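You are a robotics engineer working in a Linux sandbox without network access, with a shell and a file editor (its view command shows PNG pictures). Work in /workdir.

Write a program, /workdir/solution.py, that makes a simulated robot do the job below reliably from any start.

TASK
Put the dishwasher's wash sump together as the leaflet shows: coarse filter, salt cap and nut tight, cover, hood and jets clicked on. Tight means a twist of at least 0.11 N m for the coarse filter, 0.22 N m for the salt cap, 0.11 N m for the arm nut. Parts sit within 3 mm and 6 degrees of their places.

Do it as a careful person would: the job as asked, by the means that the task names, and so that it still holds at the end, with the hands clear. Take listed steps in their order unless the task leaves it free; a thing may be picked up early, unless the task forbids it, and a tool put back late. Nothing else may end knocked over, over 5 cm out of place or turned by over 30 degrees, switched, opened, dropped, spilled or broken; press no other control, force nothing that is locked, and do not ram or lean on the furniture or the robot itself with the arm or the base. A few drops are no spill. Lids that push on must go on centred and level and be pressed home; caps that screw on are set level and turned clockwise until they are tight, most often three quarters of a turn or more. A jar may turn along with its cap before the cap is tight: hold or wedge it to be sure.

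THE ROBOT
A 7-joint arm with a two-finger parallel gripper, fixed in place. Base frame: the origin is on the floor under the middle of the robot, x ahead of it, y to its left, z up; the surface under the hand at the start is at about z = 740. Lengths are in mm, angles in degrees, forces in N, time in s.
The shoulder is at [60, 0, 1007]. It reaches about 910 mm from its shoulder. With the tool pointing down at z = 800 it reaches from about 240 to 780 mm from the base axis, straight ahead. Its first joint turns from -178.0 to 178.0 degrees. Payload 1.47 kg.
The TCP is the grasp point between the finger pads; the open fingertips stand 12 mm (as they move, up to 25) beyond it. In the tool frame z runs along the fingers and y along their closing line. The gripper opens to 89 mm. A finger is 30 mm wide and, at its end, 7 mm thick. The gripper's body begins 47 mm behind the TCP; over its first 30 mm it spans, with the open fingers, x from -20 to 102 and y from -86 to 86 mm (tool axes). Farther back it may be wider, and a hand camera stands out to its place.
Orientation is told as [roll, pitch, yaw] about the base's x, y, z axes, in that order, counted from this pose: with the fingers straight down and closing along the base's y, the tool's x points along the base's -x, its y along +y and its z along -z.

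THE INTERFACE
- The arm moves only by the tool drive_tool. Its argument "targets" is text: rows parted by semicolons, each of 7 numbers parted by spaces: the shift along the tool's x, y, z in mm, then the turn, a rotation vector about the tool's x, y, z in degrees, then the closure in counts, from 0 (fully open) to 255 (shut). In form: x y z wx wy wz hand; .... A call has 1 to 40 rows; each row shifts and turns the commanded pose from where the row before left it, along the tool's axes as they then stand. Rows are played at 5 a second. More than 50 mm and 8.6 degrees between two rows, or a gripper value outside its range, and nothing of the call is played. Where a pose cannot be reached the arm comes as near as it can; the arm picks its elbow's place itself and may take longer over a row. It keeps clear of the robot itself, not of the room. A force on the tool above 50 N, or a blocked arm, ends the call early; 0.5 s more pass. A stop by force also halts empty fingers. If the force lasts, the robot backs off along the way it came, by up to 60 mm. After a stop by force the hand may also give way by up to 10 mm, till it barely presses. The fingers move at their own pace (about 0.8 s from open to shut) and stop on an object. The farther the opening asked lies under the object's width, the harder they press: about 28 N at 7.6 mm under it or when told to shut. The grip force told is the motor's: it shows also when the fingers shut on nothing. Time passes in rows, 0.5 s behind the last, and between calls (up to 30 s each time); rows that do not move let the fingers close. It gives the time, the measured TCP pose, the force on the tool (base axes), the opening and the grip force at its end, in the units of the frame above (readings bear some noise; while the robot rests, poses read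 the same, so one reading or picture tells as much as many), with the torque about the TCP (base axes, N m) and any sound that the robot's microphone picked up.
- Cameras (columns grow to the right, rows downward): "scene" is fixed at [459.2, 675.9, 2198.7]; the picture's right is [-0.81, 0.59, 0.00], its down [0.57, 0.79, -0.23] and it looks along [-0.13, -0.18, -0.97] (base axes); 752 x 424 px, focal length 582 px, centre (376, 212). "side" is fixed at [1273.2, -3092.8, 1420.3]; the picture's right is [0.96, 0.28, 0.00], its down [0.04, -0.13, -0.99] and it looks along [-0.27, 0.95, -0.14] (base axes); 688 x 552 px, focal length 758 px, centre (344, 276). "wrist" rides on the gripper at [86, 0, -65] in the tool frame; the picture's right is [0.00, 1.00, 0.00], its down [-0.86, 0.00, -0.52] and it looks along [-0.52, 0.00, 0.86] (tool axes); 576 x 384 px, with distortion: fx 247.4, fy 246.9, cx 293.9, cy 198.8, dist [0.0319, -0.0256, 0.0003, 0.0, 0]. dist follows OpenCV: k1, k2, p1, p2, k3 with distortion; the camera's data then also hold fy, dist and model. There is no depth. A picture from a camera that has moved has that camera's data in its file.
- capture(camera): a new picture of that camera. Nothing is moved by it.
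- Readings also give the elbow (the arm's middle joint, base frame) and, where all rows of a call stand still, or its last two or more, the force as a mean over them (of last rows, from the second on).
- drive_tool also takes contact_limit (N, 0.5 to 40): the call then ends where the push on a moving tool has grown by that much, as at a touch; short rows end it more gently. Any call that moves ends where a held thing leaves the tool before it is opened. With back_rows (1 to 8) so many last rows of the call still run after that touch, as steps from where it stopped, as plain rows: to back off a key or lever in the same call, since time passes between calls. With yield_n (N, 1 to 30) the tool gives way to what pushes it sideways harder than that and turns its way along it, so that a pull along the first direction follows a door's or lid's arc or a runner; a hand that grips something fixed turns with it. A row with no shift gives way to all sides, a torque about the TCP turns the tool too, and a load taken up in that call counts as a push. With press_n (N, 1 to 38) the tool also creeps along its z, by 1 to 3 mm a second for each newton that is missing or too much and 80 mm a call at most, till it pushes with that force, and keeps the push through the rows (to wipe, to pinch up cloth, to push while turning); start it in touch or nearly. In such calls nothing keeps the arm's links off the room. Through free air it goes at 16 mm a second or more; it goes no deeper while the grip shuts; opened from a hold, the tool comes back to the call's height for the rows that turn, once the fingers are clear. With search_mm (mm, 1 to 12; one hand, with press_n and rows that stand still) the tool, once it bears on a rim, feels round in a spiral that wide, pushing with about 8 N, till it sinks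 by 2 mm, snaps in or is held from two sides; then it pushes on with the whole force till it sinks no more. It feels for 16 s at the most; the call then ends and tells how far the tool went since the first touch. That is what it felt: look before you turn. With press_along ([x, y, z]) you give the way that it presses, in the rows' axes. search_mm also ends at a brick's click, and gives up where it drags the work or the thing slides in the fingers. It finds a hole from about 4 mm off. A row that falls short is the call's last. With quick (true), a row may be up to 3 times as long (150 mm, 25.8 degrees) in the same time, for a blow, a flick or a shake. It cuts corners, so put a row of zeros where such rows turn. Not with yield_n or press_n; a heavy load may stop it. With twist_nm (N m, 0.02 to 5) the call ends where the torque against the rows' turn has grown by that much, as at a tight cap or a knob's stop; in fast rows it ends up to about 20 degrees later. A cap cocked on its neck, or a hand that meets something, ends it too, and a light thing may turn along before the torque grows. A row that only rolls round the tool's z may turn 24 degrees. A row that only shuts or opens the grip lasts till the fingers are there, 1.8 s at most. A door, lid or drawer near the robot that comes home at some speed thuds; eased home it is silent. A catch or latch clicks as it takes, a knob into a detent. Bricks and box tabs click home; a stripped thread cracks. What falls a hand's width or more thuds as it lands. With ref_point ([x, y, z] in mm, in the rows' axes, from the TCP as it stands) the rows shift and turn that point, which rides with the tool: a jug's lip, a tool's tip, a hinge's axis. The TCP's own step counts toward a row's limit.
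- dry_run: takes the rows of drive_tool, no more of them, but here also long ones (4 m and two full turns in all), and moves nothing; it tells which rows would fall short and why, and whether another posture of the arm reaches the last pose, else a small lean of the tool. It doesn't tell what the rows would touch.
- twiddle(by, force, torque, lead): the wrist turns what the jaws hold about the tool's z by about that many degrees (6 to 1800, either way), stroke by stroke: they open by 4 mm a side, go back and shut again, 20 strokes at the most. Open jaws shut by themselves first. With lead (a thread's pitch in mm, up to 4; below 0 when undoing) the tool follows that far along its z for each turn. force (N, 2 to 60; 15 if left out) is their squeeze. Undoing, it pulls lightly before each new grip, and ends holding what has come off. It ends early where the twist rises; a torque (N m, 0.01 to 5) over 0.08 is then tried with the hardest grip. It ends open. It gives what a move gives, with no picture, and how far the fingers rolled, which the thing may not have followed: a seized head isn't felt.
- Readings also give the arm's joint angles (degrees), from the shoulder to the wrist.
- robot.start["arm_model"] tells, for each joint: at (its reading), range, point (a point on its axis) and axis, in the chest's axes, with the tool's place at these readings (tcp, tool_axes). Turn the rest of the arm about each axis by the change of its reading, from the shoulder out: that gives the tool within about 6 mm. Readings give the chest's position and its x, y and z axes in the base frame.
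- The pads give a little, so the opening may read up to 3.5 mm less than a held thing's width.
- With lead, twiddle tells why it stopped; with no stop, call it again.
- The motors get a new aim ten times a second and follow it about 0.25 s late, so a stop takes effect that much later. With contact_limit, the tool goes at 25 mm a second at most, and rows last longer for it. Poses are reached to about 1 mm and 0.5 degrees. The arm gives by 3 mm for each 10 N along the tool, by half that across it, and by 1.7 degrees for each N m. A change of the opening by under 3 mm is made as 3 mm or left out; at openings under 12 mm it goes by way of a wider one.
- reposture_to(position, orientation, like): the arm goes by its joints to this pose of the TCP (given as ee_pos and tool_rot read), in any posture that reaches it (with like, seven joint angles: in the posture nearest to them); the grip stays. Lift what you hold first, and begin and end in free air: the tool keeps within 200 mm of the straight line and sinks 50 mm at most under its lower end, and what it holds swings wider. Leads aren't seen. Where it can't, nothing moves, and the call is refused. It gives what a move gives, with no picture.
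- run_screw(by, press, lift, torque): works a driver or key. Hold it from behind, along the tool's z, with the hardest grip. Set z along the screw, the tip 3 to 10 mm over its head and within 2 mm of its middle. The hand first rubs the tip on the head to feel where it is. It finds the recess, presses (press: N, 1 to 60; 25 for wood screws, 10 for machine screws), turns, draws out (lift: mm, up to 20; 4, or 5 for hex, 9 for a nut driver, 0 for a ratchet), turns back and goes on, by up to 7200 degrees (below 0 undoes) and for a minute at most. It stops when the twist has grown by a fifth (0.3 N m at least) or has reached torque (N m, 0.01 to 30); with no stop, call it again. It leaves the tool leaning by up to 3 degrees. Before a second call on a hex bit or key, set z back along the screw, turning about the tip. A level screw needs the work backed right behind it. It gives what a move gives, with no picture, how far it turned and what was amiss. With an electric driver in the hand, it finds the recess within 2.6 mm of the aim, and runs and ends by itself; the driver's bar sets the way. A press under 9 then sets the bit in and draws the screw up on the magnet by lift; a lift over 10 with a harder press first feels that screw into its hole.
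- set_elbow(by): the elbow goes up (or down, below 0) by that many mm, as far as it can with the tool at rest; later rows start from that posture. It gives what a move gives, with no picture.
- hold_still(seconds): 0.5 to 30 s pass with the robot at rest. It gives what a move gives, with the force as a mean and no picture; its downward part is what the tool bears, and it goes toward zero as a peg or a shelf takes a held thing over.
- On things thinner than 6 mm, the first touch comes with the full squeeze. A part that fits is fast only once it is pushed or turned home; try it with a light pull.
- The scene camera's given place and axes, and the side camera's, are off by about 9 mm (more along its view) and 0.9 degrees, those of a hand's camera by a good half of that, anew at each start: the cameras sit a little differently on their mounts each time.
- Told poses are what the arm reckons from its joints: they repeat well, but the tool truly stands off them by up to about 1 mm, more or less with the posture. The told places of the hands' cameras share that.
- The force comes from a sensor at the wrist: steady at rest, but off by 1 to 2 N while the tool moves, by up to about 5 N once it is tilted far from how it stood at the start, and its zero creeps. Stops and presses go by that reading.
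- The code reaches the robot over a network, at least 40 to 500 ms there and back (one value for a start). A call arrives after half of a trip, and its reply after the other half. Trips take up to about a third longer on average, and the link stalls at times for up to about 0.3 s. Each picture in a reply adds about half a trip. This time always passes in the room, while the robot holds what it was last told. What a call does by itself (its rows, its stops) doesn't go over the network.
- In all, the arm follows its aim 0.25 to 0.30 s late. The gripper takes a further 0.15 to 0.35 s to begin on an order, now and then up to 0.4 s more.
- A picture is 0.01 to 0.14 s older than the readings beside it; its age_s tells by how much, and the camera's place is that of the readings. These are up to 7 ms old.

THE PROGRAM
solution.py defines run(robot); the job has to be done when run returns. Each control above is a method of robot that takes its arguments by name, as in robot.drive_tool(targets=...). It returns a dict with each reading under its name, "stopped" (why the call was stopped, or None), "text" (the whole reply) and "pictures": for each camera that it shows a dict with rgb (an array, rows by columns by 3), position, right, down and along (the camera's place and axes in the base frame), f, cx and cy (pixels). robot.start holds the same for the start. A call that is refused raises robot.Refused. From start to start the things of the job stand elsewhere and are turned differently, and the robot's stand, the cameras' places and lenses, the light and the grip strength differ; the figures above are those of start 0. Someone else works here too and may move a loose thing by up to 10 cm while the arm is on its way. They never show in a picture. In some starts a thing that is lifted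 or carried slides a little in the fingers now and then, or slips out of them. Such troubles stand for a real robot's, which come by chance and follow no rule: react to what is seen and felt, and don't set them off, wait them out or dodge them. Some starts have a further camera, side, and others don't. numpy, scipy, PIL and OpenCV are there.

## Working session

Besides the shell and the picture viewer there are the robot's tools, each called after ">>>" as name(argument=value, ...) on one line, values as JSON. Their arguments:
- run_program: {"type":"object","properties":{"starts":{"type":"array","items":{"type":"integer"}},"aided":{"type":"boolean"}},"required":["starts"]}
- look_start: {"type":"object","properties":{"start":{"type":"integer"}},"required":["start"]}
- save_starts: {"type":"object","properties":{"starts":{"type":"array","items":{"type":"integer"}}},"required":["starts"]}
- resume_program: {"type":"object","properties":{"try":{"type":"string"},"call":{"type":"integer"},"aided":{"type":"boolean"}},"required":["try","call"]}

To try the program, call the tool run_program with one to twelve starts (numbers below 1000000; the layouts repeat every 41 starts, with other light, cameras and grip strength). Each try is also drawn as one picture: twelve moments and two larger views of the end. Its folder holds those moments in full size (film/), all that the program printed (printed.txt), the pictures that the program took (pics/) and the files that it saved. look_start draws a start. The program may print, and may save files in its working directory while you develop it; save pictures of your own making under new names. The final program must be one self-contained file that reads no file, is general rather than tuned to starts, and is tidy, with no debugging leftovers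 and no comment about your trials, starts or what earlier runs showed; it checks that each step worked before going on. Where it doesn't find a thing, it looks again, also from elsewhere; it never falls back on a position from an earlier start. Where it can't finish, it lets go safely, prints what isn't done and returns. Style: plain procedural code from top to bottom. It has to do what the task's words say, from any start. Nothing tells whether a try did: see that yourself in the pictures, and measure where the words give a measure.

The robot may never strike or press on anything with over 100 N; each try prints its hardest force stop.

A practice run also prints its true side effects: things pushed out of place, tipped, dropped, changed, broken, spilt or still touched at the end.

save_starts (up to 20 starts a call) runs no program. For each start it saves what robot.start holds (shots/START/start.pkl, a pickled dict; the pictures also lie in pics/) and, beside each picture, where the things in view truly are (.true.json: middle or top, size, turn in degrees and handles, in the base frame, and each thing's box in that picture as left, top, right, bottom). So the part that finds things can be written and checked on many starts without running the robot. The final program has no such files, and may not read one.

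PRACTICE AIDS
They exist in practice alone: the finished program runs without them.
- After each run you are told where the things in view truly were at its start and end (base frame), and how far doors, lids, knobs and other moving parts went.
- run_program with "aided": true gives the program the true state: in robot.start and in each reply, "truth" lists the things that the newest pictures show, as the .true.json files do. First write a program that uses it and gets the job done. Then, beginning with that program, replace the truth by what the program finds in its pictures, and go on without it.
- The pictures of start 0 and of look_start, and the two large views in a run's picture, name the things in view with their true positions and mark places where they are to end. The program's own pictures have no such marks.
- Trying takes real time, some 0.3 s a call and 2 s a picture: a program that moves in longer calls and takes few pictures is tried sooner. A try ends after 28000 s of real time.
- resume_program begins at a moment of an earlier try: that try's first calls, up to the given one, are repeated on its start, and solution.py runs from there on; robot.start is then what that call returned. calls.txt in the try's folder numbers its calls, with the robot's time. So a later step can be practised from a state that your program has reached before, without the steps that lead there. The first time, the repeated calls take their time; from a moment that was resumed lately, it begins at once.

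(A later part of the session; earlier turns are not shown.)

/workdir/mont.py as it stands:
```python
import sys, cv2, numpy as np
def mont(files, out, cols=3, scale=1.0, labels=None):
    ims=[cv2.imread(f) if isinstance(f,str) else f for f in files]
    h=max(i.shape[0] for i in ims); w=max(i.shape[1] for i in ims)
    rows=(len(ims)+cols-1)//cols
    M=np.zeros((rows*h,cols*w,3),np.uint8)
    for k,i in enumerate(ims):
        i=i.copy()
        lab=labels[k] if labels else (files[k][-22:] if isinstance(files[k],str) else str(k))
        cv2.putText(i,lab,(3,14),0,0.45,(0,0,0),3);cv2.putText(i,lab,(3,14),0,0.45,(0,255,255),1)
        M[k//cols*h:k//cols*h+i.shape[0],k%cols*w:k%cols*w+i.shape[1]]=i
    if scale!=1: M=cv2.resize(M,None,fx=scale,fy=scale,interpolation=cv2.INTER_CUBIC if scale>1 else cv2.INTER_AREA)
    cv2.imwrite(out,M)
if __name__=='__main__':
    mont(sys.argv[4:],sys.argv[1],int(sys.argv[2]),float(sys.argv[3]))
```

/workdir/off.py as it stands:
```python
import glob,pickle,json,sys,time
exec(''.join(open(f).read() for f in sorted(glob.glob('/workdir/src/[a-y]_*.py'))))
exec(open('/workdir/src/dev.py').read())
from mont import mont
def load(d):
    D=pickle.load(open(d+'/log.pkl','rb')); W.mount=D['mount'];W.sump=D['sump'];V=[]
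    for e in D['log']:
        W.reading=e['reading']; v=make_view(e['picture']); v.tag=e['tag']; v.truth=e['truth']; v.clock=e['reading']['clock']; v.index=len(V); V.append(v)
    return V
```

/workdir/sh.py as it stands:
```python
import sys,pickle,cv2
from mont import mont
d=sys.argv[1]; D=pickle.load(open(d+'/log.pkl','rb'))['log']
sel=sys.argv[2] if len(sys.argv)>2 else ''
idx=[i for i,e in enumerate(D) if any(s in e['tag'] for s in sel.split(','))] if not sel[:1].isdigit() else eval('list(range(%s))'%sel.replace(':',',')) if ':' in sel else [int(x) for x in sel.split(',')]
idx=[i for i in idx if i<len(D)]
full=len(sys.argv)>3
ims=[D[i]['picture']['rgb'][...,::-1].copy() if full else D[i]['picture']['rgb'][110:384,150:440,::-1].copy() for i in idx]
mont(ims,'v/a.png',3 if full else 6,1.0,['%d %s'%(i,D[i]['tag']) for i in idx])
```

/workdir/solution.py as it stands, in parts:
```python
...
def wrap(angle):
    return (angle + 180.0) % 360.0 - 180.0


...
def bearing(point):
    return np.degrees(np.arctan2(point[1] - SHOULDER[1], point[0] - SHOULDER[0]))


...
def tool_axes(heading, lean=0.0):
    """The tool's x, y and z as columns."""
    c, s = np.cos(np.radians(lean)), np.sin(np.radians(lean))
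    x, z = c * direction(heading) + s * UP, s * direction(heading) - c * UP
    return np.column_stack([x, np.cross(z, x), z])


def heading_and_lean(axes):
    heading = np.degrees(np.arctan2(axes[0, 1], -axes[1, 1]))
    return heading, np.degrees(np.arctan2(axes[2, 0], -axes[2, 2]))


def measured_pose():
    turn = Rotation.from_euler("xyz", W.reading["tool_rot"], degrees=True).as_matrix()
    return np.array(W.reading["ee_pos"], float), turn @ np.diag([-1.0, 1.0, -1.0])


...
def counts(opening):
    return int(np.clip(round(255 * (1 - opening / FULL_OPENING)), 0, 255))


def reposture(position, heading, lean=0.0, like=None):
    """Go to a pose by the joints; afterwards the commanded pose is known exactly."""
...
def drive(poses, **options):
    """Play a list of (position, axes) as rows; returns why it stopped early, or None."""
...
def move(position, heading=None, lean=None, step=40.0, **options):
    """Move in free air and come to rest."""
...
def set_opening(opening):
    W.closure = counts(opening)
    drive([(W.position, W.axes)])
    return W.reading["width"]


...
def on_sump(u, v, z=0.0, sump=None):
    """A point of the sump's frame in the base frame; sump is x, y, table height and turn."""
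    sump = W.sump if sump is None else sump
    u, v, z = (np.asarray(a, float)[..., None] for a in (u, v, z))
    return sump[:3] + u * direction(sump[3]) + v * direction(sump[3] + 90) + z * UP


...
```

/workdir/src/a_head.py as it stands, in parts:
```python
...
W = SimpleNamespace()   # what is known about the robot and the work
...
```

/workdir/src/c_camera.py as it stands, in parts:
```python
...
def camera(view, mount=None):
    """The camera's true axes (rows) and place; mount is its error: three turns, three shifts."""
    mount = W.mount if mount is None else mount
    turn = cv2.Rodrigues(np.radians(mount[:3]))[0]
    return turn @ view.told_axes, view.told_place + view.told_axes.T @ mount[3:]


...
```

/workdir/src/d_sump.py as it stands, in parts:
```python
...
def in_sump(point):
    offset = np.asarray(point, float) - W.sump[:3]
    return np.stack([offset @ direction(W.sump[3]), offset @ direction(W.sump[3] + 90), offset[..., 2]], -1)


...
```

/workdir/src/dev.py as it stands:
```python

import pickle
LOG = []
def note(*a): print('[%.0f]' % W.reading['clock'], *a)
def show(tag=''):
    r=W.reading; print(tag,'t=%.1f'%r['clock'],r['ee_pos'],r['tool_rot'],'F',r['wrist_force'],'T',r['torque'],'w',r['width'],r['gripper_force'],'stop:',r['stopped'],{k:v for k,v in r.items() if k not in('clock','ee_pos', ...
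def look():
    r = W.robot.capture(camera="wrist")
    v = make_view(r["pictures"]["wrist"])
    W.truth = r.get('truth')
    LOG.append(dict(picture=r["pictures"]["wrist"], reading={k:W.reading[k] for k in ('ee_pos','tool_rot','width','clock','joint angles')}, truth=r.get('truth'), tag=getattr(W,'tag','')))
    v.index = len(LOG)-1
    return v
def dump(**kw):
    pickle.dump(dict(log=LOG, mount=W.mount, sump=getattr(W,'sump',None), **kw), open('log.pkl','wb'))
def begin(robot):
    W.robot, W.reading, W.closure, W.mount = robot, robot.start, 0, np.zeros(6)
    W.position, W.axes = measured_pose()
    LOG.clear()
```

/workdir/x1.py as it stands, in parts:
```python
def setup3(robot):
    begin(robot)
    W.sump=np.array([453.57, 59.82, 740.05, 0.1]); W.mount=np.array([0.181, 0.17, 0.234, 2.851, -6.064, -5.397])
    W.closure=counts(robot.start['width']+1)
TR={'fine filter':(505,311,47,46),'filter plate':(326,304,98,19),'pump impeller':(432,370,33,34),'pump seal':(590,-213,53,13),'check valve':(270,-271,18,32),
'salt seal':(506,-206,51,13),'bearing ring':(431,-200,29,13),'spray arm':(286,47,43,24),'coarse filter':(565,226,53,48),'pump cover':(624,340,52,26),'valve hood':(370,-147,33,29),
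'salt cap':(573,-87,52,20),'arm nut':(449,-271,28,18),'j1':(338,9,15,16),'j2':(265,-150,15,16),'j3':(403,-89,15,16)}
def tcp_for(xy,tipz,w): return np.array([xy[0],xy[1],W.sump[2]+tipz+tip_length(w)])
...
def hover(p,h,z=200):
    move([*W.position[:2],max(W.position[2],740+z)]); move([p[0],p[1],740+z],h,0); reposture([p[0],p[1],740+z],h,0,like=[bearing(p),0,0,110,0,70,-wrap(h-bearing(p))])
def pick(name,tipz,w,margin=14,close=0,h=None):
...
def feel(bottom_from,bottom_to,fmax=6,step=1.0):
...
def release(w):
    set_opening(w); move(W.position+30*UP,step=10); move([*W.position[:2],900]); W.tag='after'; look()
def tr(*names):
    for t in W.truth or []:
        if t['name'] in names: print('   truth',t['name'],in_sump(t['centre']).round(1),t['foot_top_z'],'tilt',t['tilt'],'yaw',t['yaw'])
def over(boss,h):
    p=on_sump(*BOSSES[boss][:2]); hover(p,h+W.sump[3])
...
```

View /workdir/v/a.png

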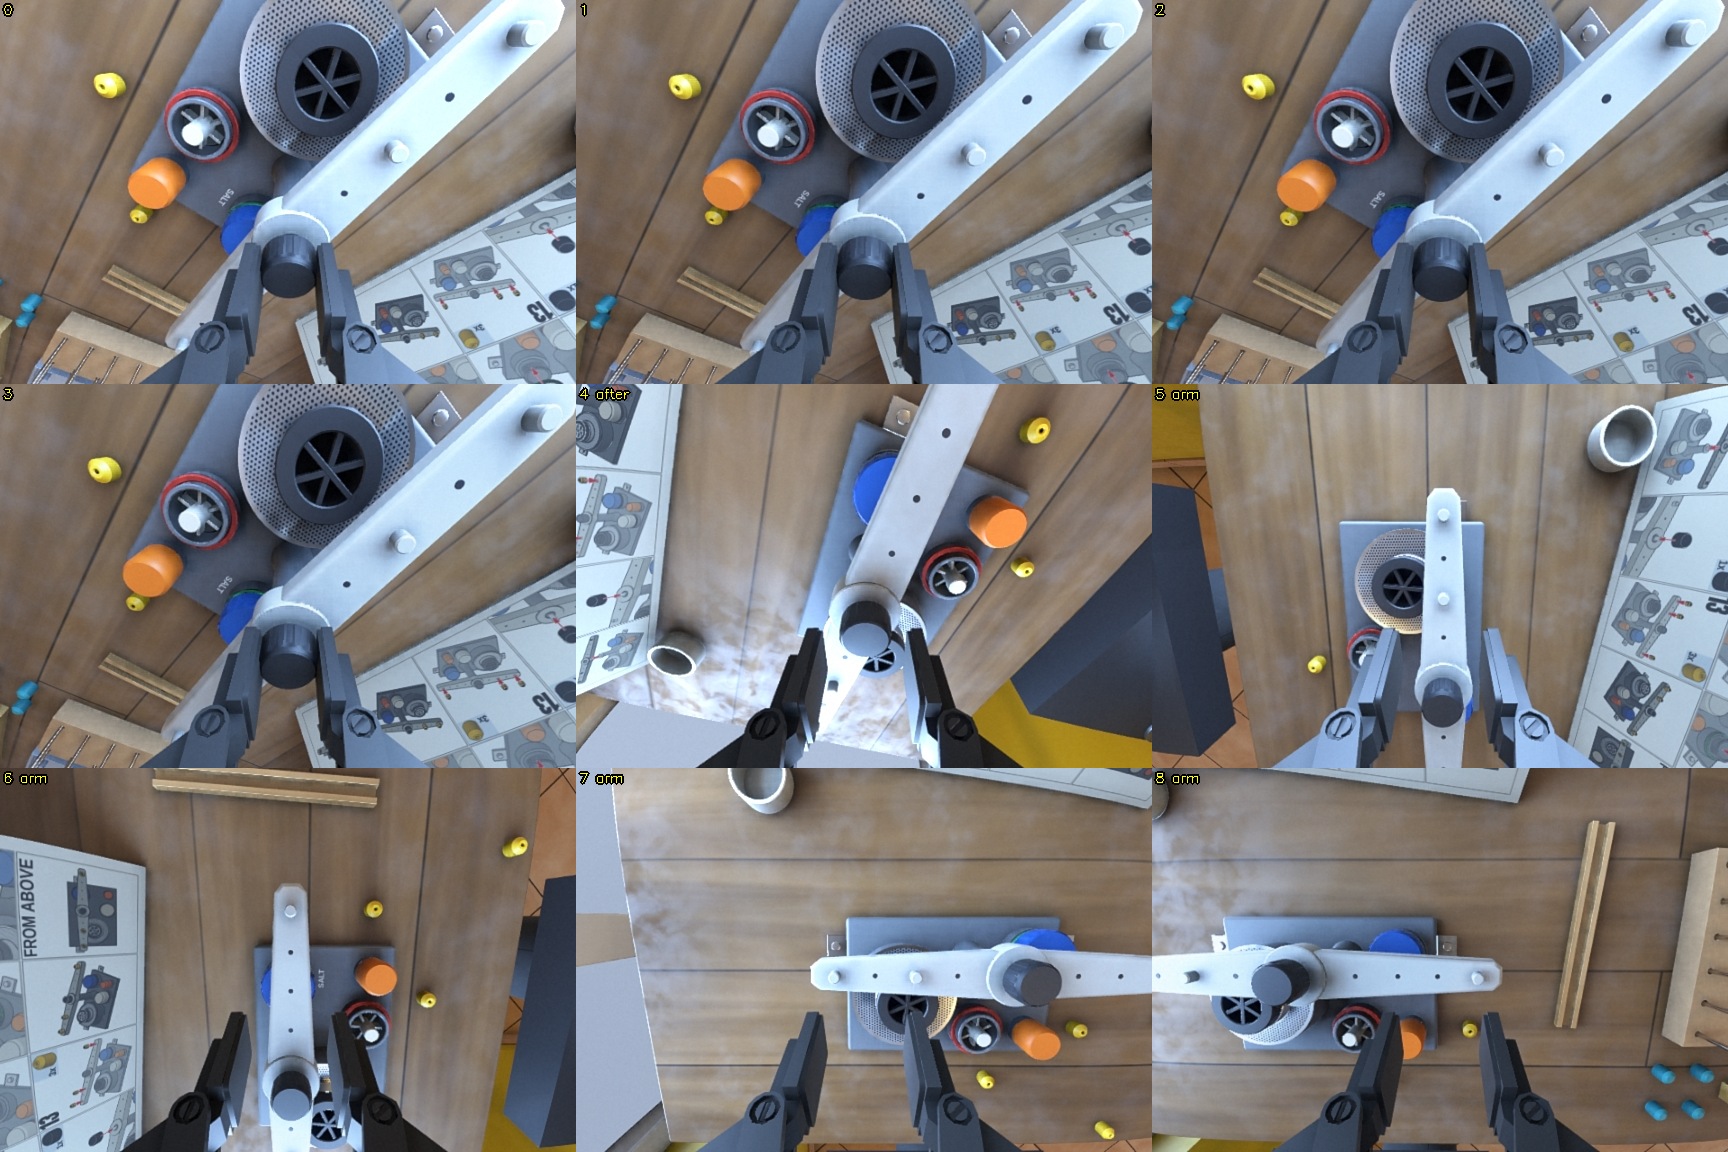

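```bash
cd /workdir && tail -2 runs/015_start3/calls.txt | tr '\n' ';'; cat >> off.py <<'E'
def back(v,px,z):
    axes,place=camera(v); K=np.array([[v.focal[0],0,v.centre[0]],[0,v.focal[1],v.centre[1]],[0,0,1]])
    n=cv2.undistortPoints(np.array([[px]],float),K,v.dist)[0,0]; d=np.r_[n,1]@axes
    return place+d*(W.sump[2]+z-place[2])/d[2]
E
cat > t.py <<'E'
exec(open('off.py').read())
V=load('runs/015_start3')
for i,pts in ((5,[(1443-1152,514-384),(1443-1152,598-384)]),(6,[(290,910-768)]),(7,[(833-576,977-768),(916-576,977-768)]),(8,[(1478-1152,978-768)])):
    for p in pts: print(i,in_sump(back(V[i],p,112)).round(1))
E
python t.py
```

```text
607 974.4 s drive_tool;608 974.6 s capture;5 [ 34.2 112.1 112. ]
5 [ 34.3  57.3 112. ]
6 [  34.5 -145.1  112. ]
7 [ 35.3 111.8 112. ]
7 [ 35.6  56.  112. ]
8 [  35.3 -144.6  112. ]
```

```bash
cd /workdir && cat > e13.py <<'E'
def run(robot):
    setup3(robot)
    for n in list(TR):
        if n[0]!='j': TR.pop(n)
    try:
        move([*W.position[:2],960]); W.closure=counts(38); over('tower',90); move(tcp_for(W.position,115,28),step=10)
        W.reading=robot.twiddle(by=1000,force=15,torque=0.15,lead=1.25); show('twiddle'); W.position,W.axes=measured_pose()
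        h=heading_and_lean(W.axes)[0]; set_opening(0); drive([(W.position,W.axes)]*2); out=[]; show()
        for k in range(14):
            h-=1; drive([(W.position,tool_axes(h))]*2); out.append('%.1f:%.2f'%(W.reading['tool_rot'][2],W.reading['torque'][2]))
            if W.reading['torque'][2]>0.25: break
        print(out); release(40); tr('arm nut','spray arm')
        for j,v,hh in (('j1',111.8,90),('j2',56.7,90),('j3',-144.9,-90)):
            pick(j,4,15); move([*W.position[:2],960]); hover(on_sump(34.6,v),hh); feel(116,90,step=1.5,fmax=22); show(); release(26); tr('spray jet','spray arm')
    finally: dump()
E
cat src/[a-e]_*.py src/dev.py x1.py e13.py > solution.py
```

```text
(no output)
```

>>> resume_program(try="015_start3", call=607, aided=true)

```text
start 3: the program crashed; ended at 1066 s after 22 calls; force stops 0; side effects: none; picture: runs/016_start3/film.png
truly, at the start (base frame, mm): fine filter middle [505.0, 311.0, 763.0], turned -55.0 degrees; filter plate middle [326.0, 304.0, 749.0], turned -65.0 degrees; pump impeller middle [432.0, 370.0, 757.0], turned -79.0 degrees; pump seal middle [590.0, -213.0, 751.0], turned -95.0 degrees; check valve middle [270.0, -271.0, 756.0], turned -31.0 degrees; salt seal middle [506.0, -206.0, 751.0], turned -95.0 degrees; bearing ring middle [431.0, -200.0, 751.0], turned -95.0 degrees; spray arm middle [286.0, 47.0, 752.0], turned -88.0 degrees; coarse filter middle [565.0, 226.0, 764.0], turned -146.0 degrees; pump cover middle [624.0, 340.0, 753.0], turned 133.0 degrees; valve hood middle [370.0, -147.0, 754.0], turned -148.0 degrees; salt cap middle [573.0, -87.0, 750.0], turned -105.0 degrees; arm nut middle [449.0, -271.0, 749.0], turned 22.0 degrees; spray jet middle [338.0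, 9.0, 748.0], turned 106.0 degrees; spray jet middle [265.0, -150.0, 748.0], turned -167.0 degrees; spray jet middle [403.0, -89.0, 748.0], turned -168.0 degrees
truly, at the end (base frame, mm): filter plate middle [454.0, 114.0, 788.0], turned 1.0 degrees; pump impeller middle [409.0, 34.0, 769.0], turned 116.0 degrees; pump seal middle [409.0, 33.0, 764.0], turned -88.0 degrees; salt seal middle [491.0, -16.0, 768.0], turned -92.0 degrees; spray arm middle [488.0, 43.0, 840.0], turned -90.0 degrees; coarse filter middle [453.0, 114.0, 786.0], turned 174.0 degrees; pump cover middle [655.0, 247.0, 753.0], turned 83.0 degrees; valve hood middle [405.0, -24.0, 775.0], turned 128.0 degrees; salt cap middle [491.0, -16.0, 780.0], turned 4.0 degrees; spray jet middle [338.0, 9.0, 748.0], turned 106.0 degrees; spray jet middle [265.0, -150.0, 748.0], turned -167.0 degrees; spray jet middle [403.0, -89.0, 748.0], turned -168.0 degrees; ring rest middle [513.0, -207.0, 744.0], turned -94.0 degrees; prong tip middle [348.0, -318.0, 749.0], turned -90.0 degrees; prong tip middle [298.0, -318.0, 749.0], turned -90.0 degrees; plate hoop middle [408.0, -370.0, 798.0], turned 0.0 degrees
twiddle t=1045.2 [487.1, 43.5, 877.2] [0.3, -0.3, 92.9] F [0.3, 0.6, 0.0] T [-0.09, 0.04, -0.01] w 41.5 0.0 stop: the twist at the wrist rose to the torque asked for {'mean force': [0.41, 0.65, -0.08], 'stops so far': '1, the hardest at 54 N', 'fingers rolled': 909.0, 'strokes': 7}
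 t=1048.5 [487.0, 43.5, 877.3] [0.3, -0.3, 92.9] F [0.4, 0.5, 0.1] T [-0.08, 0.05, -0.02] w 27.5 28.1 stop: None {'mean force': [0.39, 0.47, 0.09], 'stops so far': '1, the hardest at 54 N'}
['92.3:0.18', '91.2:0.17', '90.1:0.14', '89.3:0.12', '88.0:0.17', '87.4:0.18', '86.6:0.29']
   truth spray arm [ 34.4 -16.9 100. ] [828.0, 852.0] tilt 0 yaw -90.0
   truth arm nut [ 33.4 -16.9 116. ] [847.0, 865.0] tilt 0 yaw 57.0
[1061] j1 heading 2.0 clear 12.0
Traceback (most recent call last):
  File "solution.py", line 511, in run
    pick(j,4,15); move([*W.position[:2],960]); hover(on_sump(34.6,v),hh); feel(116,90,step=1.5,fmax=22); show(); release(26); tr('spray jet','spray arm')
    ~~~~^^^^^^^^
  File "solution.py", line 457, in pick
    W.closure=counts(w+margin); hover(p,h)
                                ~~~~~^^^^^
  File "solution.py", line 453, in hover
    move([*W.position[:2],max(W.position[2],740+z)]); move([p[0],p[1],740+z],h,0); reposture([p[0],p[1],740+z],h,0,like=[bearing(p),0,0,110,0,70,-wrap(h-bearing(p))])
                                                                                   ~~~~~~~~~^^^^^^^^^^^^^^^^^^^^^^^^^^^^^^^^^^^^^^^^^^^^^^^^^^^^^^^^^^^^^^^^^^^^^^^^^^
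  File "solution.py", line 85, in reposture
    W.reading = W.robot.reposture_to(position=[float(x) for x in position],
                ~~~~~~~~~~~~~~~~~~~~^^^^^^^^^^^^^^^^^^^^^^^^^^^^^^^^^^^^^^^
Refused: it found no way there; nothing moved
```

```bash
cd /workdir && python sh.py runs/016_start3; head -8 runs/016_start3/printed.txt | cut -c1-450
```

```text
twiddle t=1045.2 [487.1, 43.5, 877.2] [0.3, -0.3, 92.9] F [0.3, 0.6, 0.0] T [-0.09, 0.04, -0.01] w 41.5 0.0 stop: the twist at the wrist rose to the torque asked for {'mean force': [0.41, 0.65, -0.08], 'stops so far': '1, the hardest at 54 N', 'fingers rolled': 909.0, 'strokes': 7}
 t=1048.5 [487.0, 43.5, 877.3] [0.3, -0.3, 92.9] F [0.4, 0.5, 0.1] T [-0.08, 0.05, -0.02] w 27.5 28.1 stop: None {'mean force': [0.39, 0.47, 0.09], 'stops so far': '1, the hardest at 54 N'}
['92.3:0.18', '91.2:0.17', '90.1:0.14', '89.3:0.12', '88.0:0.17', '87.4:0.18', '86.6:0.29']
   truth spray arm [ 34.4 -16.9 100. ] [828.0, 852.0] tilt 0 yaw -90.0
   truth arm nut [ 33.4 -16.9 116. ] [847.0, 865.0] tilt 0 yaw 57.0
[1061] j1 heading 2.0 clear 12.0
Traceback (most recent call last):
```

View /workdir/v/a.png

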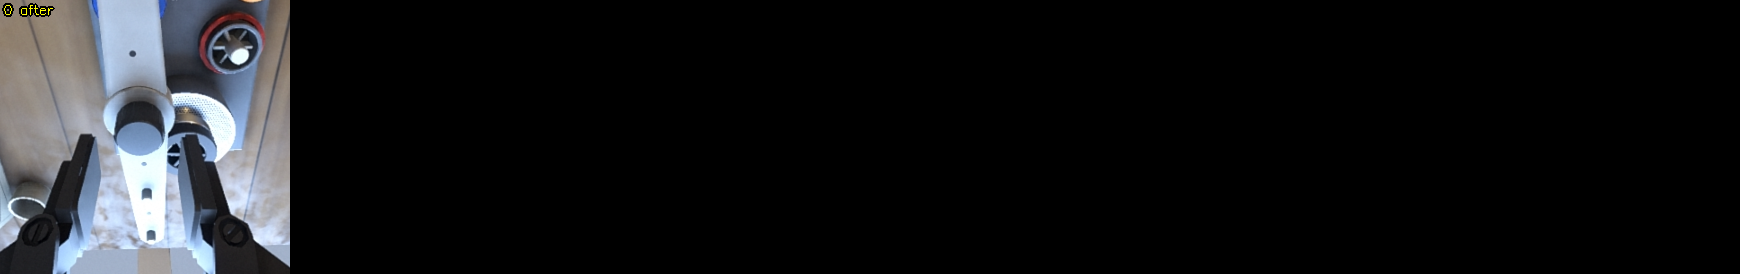

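```bash
cd /workdir && tail -4 runs/016_start3/calls.txt | tr '\n' ';'; cat > e14.py <<'E'
def run(robot):
    setup3(robot)
    for n in list(TR):
        if n[0]!='j': TR.pop(n)
    try:
        show(); print(W.reading['joint angles'],W.reading['elbow'])
        for p,h in (([338,9,940],2),([338,9,900],2),([338,9,860],2),([338,9,900],90),([265,-150,940],-36),([265,-150,860],-36),([270,-40,940],-10),([270,-40,860],-10),([270,-40,820],-10),([270,-40,820],80)):
            s=move(p,h,0); a=W.reading['ee_pos'],W.reading['tool_rot'],W.reading['joint angles']
            res=[]
            for like in ([bearing(p),0,0,110,0,70,-wrap(h-bearing(p))],None):
                try: reposture(p,h,0,like); res.append(W.reading['joint angles'])
                except robot.Refused as e: res.append(str(e)[:30])
            print(p,h,s,a,res)
    finally: dump()
E
cat src/[a-e]_*.py src/dev.py x1.py e14.py > solution.py
```

```text
625 1060.7 s drive_tool;626 1060.9 s capture;627 1062.5 s drive_tool;628 1066.0 s drive_tool;
```

>>> resume_program(try="016_start3", call=628, aided=true)

```text
start 3: the program ran to its end; ended at 1108 s after 30 calls; force stops 0; side effects: none; picture: runs/017_start3/film.png
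truly, at the start (base frame, mm): fine filter middle [505.0, 311.0, 763.0], turned -55.0 degrees; filter plate middle [326.0, 304.0, 749.0], turned -65.0 degrees; pump impeller middle [432.0, 370.0, 757.0], turned -79.0 degrees; pump seal middle [590.0, -213.0, 751.0], turned -95.0 degrees; check valve middle [270.0, -271.0, 756.0], turned -31.0 degrees; salt seal middle [506.0, -206.0, 751.0], turned -95.0 degrees; bearing ring middle [431.0, -200.0, 751.0], turned -95.0 degrees; spray arm middle [286.0, 47.0, 752.0], turned -88.0 degrees; coarse filter middle [565.0, 226.0, 764.0], turned -146.0 degrees; pump cover middle [624.0, 340.0, 753.0], turned 133.0 degrees; valve hood middle [370.0, -147.0, 754.0], turned -148.0 degrees; salt cap middle [573.0, -87.0, 750.0], turned -105.0 degrees; arm nut middle [449.0, -271.0, 749.0], turned 22.0 degrees; spray jet middle [338.0, 9.0, 748.0], turned 106.0 degrees; spray jet middle [265.0, -150.0, 748.0], turned -167.0 degrees; spray jet middle [403.0, -89.0, 748.0], turned -168.0 degrees
truly, at the end (base frame, mm): filter plate middle [454.0, 114.0, 788.0], turned 1.0 degrees; pump impeller middle [409.0, 34.0, 769.0], turned 116.0 degrees; pump seal middle [409.0, 33.0, 764.0], turned -88.0 degrees; spray arm middle [488.0, 43.0, 840.0], turned -90.0 degrees; coarse filter middle [453.0, 114.0, 786.0], turned 174.0 degrees; pump cover middle [655.0, 247.0, 753.0], turned 83.0 degrees; valve hood middle [405.0, -24.0, 775.0], turned 128.0 degrees; salt cap middle [491.0, -16.0, 780.0], turned 4.0 degrees; spray jet middle [338.0, 9.0, 748.0], turned 106.0 degrees; spray jet middle [265.0, -150.0, 748.0], turned -167.0 degrees; spray jet middle [403.0, -89.0, 748.0], turned -168.0 degrees; ring rest middle [513.0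, -207.0, 744.0], turned -94.0 degrees; plate hoop middle [408.0, -370.0, 798.0], turned 0.0 degrees; plate hoop middle [442.0, -370.0, 798.0], turned 0.0 degrees; plate hoop middle [476.0, -370.0, 798.0], turned 0.0 degrees; hoop packing middle [493.0, -370.0, 754.0], turned -90.0 degrees
 t=1066.0 [337.8, 9.1, 939.9] [0.3, 0.1, -178.0] F [0.2, 0.5, -0.3] T [-0.07, 0.03, -0.02] w 28.4 0.0 stop: None {'stops so far': '1, the hardest at 54 N'}
[14.3, -38.8, -11.0, 154.5, -8.0, 64.0, 7.2] [-77.0, -45.0, 1268.0]
[338, 9, 940] 2 None ([337.9, 9.0, 940.0], [-0.2, 0.2, -178.1], [14.3, -39.0, -11.4, 154.6, -7.8, 63.8, 6.9]) ['it found no way there; nothing', [14.3, -39.0, -11.4, 154.6, -7.8, 63.8, 6.9]]
[338, 9, 900] 2 None ([337.8, 9.4, 899.7], [-0.2, 0.0, -178.0], [14.0, -35.5, -12.1, 159.3, -8.3, 55.8, 6.7]) ['it found no way there; nothing', [13.9, -35.5, -12.2, 159.3, -8.3, 55.8, 6.7]]
[338, 9, 860] 2 None ([337.9, 8.8, 859.7], [-0.2, 0.0, -178.1], [13.7, -30.2, -13.1, 163.3, -8.8, 46.6, 6.5]) [[-32.3, -35.5, 36.9, 162.2, 26.6, 50.8, -20.5], [-32.3, -35.4, 36.7, 162.1, 26.5, 50.7, -20.5]]
[338, 9, 900] 90 None ([338.4, 9.2, 900.2], [0.3, 0.0, -90.1], [-14.4, -36.2, 16.3, 159.3, 11.5, 56.1, -97.5]) [[48.8, -47.8, -44.7, 157.3, -35.2, 65.3, -58.2], [48.7, -47.8, -44.6, 157.3, -35.1, 65.3, -58.3]]
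[265, -150, 940] -36 None ([264.9, -150.4, 941.1], [-0.1, 0.1, 143.9], [-0.2, -51.7, -30.9, 156.6, -25.0, 72.3, 23.6]) [[-12.9, -47.3, -20.5, 157.5, -16.1, 68.6, 14.9], [-12.8, -47.4, -20.6, 157.5, -16.1, 68.6, 14.9]]
[265, -150, 860] -36 None ([264.6, -149.6, 859.6], [-0.1, 0.0, 143.9], [-14.2, -39.1, -24.8, 167.0, -19.7, 51.1, 14.9]) [[11.0, -52.3, -50.6, 164.6, -43.3, 62.7, 33.6], [10.8, -52.2, -50.5, 164.7, -43.3, 62.6, 33.6]]
[270, -40, 940] -10 None ([270.0, -39.8, 940.1], [0.2, -0.1, 169.8], [26.3, -63.8, -29.6, 161.4, -26.9, 80.5, 27.3]) [[-10.5, -55.8, -0.3, 163.2, -0.2, 72.6, -0.6], [-10.4, -55.8, -0.4, 163.2, -0.3, 72.6, -0.5]]
[270, -40, 860] -10 None ([270.1, -39.9, 860.2], [-0.1, 0.0, 170.0], [-10.4, -49.3, -0.6, 173.9, -0.4, 55.3, -0.5]) ['it found no way there; nothing', [-10.4, -49.3, -0.5, 173.9, -0.4, 55.4, -0.5]]
[270, -40, 820] -10 None ([269.3, -39.7, 819.8], [-0.1, 0.0, 170.0], [-10.3, -41.6, -0.6, 177.9, -0.5, 43.7, -0.4]) ['it found no way there; nothing', [-10.4, -41.3, -0.6, 177.8, -0.5, 43.5, -0.5]]
[270, -40, 820] 80 None ([270.0, -39.9, 819.8], [0.0, 0.0, -100.0], [3.8, -42.9, -21.0, 177.3, -20.0, 45.4, -77.5]) [[30.1, -57.8, -54.2, 174.3, -51.6, 61.0, -55.2], [30.0, -57.7, -54.1, 174.3, -51.5, 61.0, -55.3]]
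```

```bash
cd /workdir && sed -i 's/reposture(\[p\[0\],p\[1\],740+z\],h,0,like=.*$/reposture([p[0],p[1],740+z],h,0)/' x1.py; cat > e13.py <<'E'
def run(robot):
    setup3(robot)
    for n in list(TR):
        if n[0]!='j': TR.pop(n)
    try:
        W.reading=robot.set_elbow(by=150); print(W.reading['joint angles'],W.reading['elbow'])
        for j,v,hh in (('j1',111.8,90),('j2',56.7,90),('j3',-144.9,-90)):
            pick(j,4,15); move([*W.position[:2],960]); hover(on_sump(34.6,v),hh); feel(116,90,step=1.5,fmax=20); show(); release(26); tr('spray jet','spray arm')
    finally: dump()
E
cat src/[a-e]_*.py src/dev.py x1.py e13.py > solution.py
```

```text
(no output)
```

>>> resume_program(try="016_start3", call=628, aided=true)

```text
start 3: the program ran to its end; ended at 1225 s after 121 calls; force stops 0; side effects: none; picture: runs/018_start3/film.png
truly, at the start (base frame, mm): fine filter middle [505.0, 311.0, 763.0], turned -55.0 degrees; filter plate middle [326.0, 304.0, 749.0], turned -65.0 degrees; pump impeller middle [432.0, 370.0, 757.0], turned -79.0 degrees; pump seal middle [590.0, -213.0, 751.0], turned -95.0 degrees; check valve middle [270.0, -271.0, 756.0], turned -31.0 degrees; salt seal middle [506.0, -206.0, 751.0], turned -95.0 degrees; bearing ring middle [431.0, -200.0, 751.0], turned -95.0 degrees; spray arm middle [286.0, 47.0, 752.0], turned -88.0 degrees; coarse filter middle [565.0, 226.0, 764.0], turned -146.0 degrees; pump cover middle [624.0, 340.0, 753.0], turned 133.0 degrees; valve hood middle [370.0, -147.0, 754.0], turned -148.0 degrees; salt cap middle [573.0, -87.0, 750.0], turned -105.0 degrees; arm nut middle [449.0, -271.0, 749.0], turned 22.0 degrees; spray jet middle [338.0, 9.0, 748.0], turned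 106.0 degrees; spray jet middle [265.0, -150.0, 748.0], turned -167.0 degrees; spray jet middle [403.0, -89.0, 748.0], turned -168.0 degrees
truly, at the end (base frame, mm): filter plate middle [454.0, 114.0, 788.0], turned 1.0 degrees; pump impeller middle [409.0, 34.0, 769.0], turned 116.0 degrees; pump seal middle [409.0, 33.0, 764.0], turned -88.0 degrees; salt seal middle [491.0, -16.0, 768.0], turned -92.0 degrees; spray arm middle [487.0, 43.0, 840.0], turned -94.0 degrees; coarse filter middle [453.0, 114.0, 786.0], turned 174.0 degrees; pump cover middle [655.0, 247.0, 753.0], turned 83.0 degrees; valve hood middle [405.0, -24.0, 775.0], turned 128.0 degrees; salt cap middle [491.0, -16.0, 780.0], turned 4.0 degrees; arm nut middle [487.0, 43.0, 856.0], turned 57.0 degrees; spray jet middle [496.0, 171.0, 853.0], turned -170.0 degrees; spray jet middle [492.0, 115.0, 852.0], turned -41.0 degrees; spray jet middle [394.0, -66.0, 748.0], turned 100.0 degrees; ring rest middle [513.0, -207.0, 744.0], turned -94.0 degrees; plate hoop middle [476.0, -370.0, 798.0], turned 0.0 degrees; plate hoop middle [510.0, -370.0, 798.0], turned 0.0 degrees
:-0,0,0.2 112.6:-0,0,0.1 112.0:0,0,0.2 110.0:-0,-0,0.3 108.8:-0,-0,0.4 106.6:-0,0,-0.1 105.8:-0,-0,0.1 103.7:-0,-0,-0.2 102.7:0,0,0.2 100.7:-0,1,0.3 99.9:-0,0,0.9 98.7:0,0,2.3 98.0:-0,0,3.4 97.8:-0,0,4.8 96.9:0,0,6.3 96.4:-0,0,8.0 95.9:-0,0,9.9 95.5:-0,-1,11.5 None
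 t=1111.8 [490.4, 172.4, 864.8] [0.3, 0.1, -90.3] F [0.1, -0.2, 11.3] T [-0.16, 0.05, -0.01] w 15.9 28.2 stop: None {'stops so far': '1, the hardest at 54 N'}
   truth spray arm [ 33.4 -16.9 100. ] [828.0, 852.0] tilt 0 yaw -91.0
   truth spray jet [ 35.6 111.1 113. ] [845.0, 861.0] tilt 0 yaw -167.0
   truth spray jet [-188.9 -209.5    8. ] [740.0, 756.0] tilt 0 yaw -167.0
[1117] j2 heading -36.0 clear 12.0
grip j2 t=1131.2 [265.4, -150.1, 769.4] [0.1, -0.2, 143.9] F [0.2, 0.4, 0.1] T [-0.05, 0.03, -0.02] w 15.9 27.8 stop: None {'mean force': [0.18, 0.34, 0.17], 'stops so far': '1, the hardest at 54 N'}
113.9:-0,0,0.0 112.9:0,0,0.2 110.9:-0,0,0.1 109.8:0,0,0.0 108.9:-0,0,0.0 106.7:-0,0,0.0 105.9:0,0,0.2 103.8:-0,0,0.2 103.0:-0,0,0.7 102.1:-0,-0,2.7 101.6:-0,-0,5.0 101.3:-1,-1,6.9 100.9:-1,-2,8.4 100.7:-0,-1,9.9 100.2:-1,-1,12.0 99.7:-2,-2,12.9 HEARD snap 99.3:-2,-2,15.9 99.2:-2,-2,17.0 None
 t=1166.6 [490.8, 116.4, 868.5] [0.7, 0.1, -90.2] F [-1.8, -2.0, 17.0] T [-0.14, 0.07, -0.03] w 15.9 27.9 stop: None {'stops so far': '1, the hardest at 54 N'}
   truth spray arm [ 33.4 -16.9 100. ] [828.0, 852.0] tilt 0 yaw -91.0
   truth spray jet [ 35.6 111.1 113. ] [845.0, 861.0] tilt 0 yaw -167.0
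   truth spray jet [ 34.5  55.1 112. ] [844.0, 860.0] tilt 0 yaw -39.0
[1172] j3 heading -5.0 clear 11.8
grip j3 t=1184.9 [404.0, -88.6, 770.4] [-0.1, 0.2, 175.5] F [0.2, 0.5, 2.3] T [-0.07, -0.19, -0.02] w 15.9 27.8 stop: None {'mean force': [0.13, 0.5, 2.41], 'stops so far': '1, the hardest at 54 N'}
114.8:0,-0,-0.1 112.8:0,0,0.1 111.6:0,-0,0.1 109.7:0,0,0.1 108.8:0,0,0.2 107.5:0,-0,1.4 106.7:0,0,3.0 106.1:0,0,4.5 105.7:0,0,6.4 105.3:0,-1,8.1 104.9:0,-0,9.8 104.5:-0,-0,11.6 104.2:0,0,12.8 103.7:-0,0,14.2 103.0:0,0,15.8 102.7:0,-0,17.7 102.3:1,-0,19.0 101.8:0,0,21.1 None
 t=1219.2 [493.2, -85.8, 871.1] [-1.0, 0.0, 89.9] F [-0.1, 0.4, 21.0] T [-0.03, 0.15, -0.01] w 16.5 28.3 stop: None {'stops so far': '1, the hardest at 54 N'}
   truth spray arm [ 33.4 -16.9 100. ] [828.0, 852.0] tilt 0 yaw -94.0
   truth spray jet [ 42.6 111.1 113. ] [845.0, 861.0] tilt 0 yaw -170.0
   truth spray jet [ 38.5  55.1 112. ] [844.0, 860.0] tilt 0 yaw -41.0
   truth spray jet [ -59.8 -125.7    8. ] [740.0, 756.0] tilt 0 yaw 100.0
```

```bash
cd /workdir && python sh.py runs/018_start3; head -4 runs/018_start3/printed.txt | cut -c1-450
```

```text
[14.3, -38.7, -11.0, 154.4, -8.0, 64.0, 7.2] [-75.9, -45.0, 1268.0]
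[1067] j1 heading 2.0 clear 12.0
grip j1 t=1077.3 [338.1, 8.8, 769.1] [0.0, 0.2, -178.1] F [0.3, 0.5, -0.1] T [-0.06, 0.04, -0.01] w 15.9 28.3 stop: None {'mean force': [0.3, 0.53, -0.07], 'stops so far': '1, the hardest at 54 N'}
114.8:-0,0,0.2 112.6:-0,0,0.1 112.0:0,0,0.2 110.0:-0,-0,0.3 108.8:-0,-0,0.4 106.6:-0,0,-0.1 105.8:-0,-0,0.1 103.7:-0,-0,-0.2 102.7:0,0,0.2 100.7:-0,1,0.3 99.9:-0,0,0.9 98.7:0,0,2.3 98.0:-0,0,3.4 97.8:-0,0,4.8 96.9:0,0,6.3 96.4:-0,0,8.0 95.9:-0,0,9.9 95.5:-0,-1,11.5 None
```

View /workdir/v/a.png

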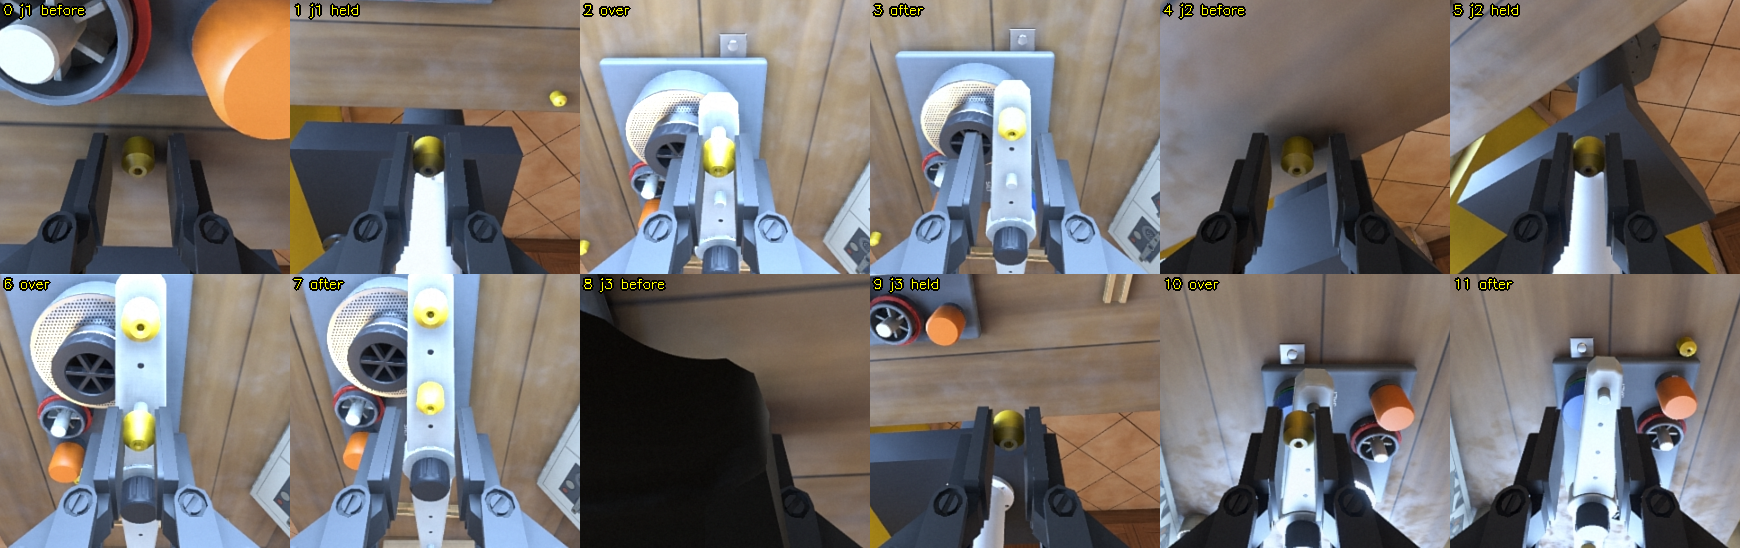

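```bash
cd /workdir; for d in runs/009* runs/01*; do echo $d $(stat -c %y $d/solution.py | cut -c12-19) $(stat -c %y $d/film.png | cut -c12-19) $(wc -l < $d/calls.txt); done; python sh.py runs/012_start3 "before,held" >/dev/null; python - <<'E'
import pickle,cv2,numpy as np
from mont import mont
ims=[];lab=[]
for r,tags in (('009',['fine filter before','filter plate before','coarse filter before']),('010',['check valve before','pump impeller before','seal 58']),('012',['valve hood before','pump cover before']),('013',['salt cap before']),('014',['bearing ring before','spray arm before','arm nut before']),('018',['j1 before'])):
    D=pickle.load(open('runs/%s_start3/log.pkl'%r,'rb'))['log']
    for t in tags:
        e=[e for e in D if e['tag']==t][0]; I=e['picture']['rgb'][185:335,215:375,::-1].astype(np.float32)
        I=(255*(I/255)**0.6).astype(np.uint8); ims.append(cv2.resize(I,None,fx=2.4,fy=2.4,interpolation=cv2.INTER_CUBIC)); lab.append(t)
mont(ims,'v/a.png',5,1,lab)
E
```

```text
runs/009_start3 19:29:04 00:00:00 107
runs/010_start3 19:35:12 00:00:00 196
runs/011_start3 19:44:30 00:00:00 216
runs/012_start3 19:50:56 00:00:00 310
runs/013_start3 19:57:33 00:00:00 408
runs/014_start3 20:06:35 00:00:00 511
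runs/015_start3 20:16:28 00:00:00 608
runs/016_start3 20:26:32 00:00:00 628
runs/017_start3 20:35:05 00:00:00 654
runs/018_start3 20:39:23 00:00:00 749
```

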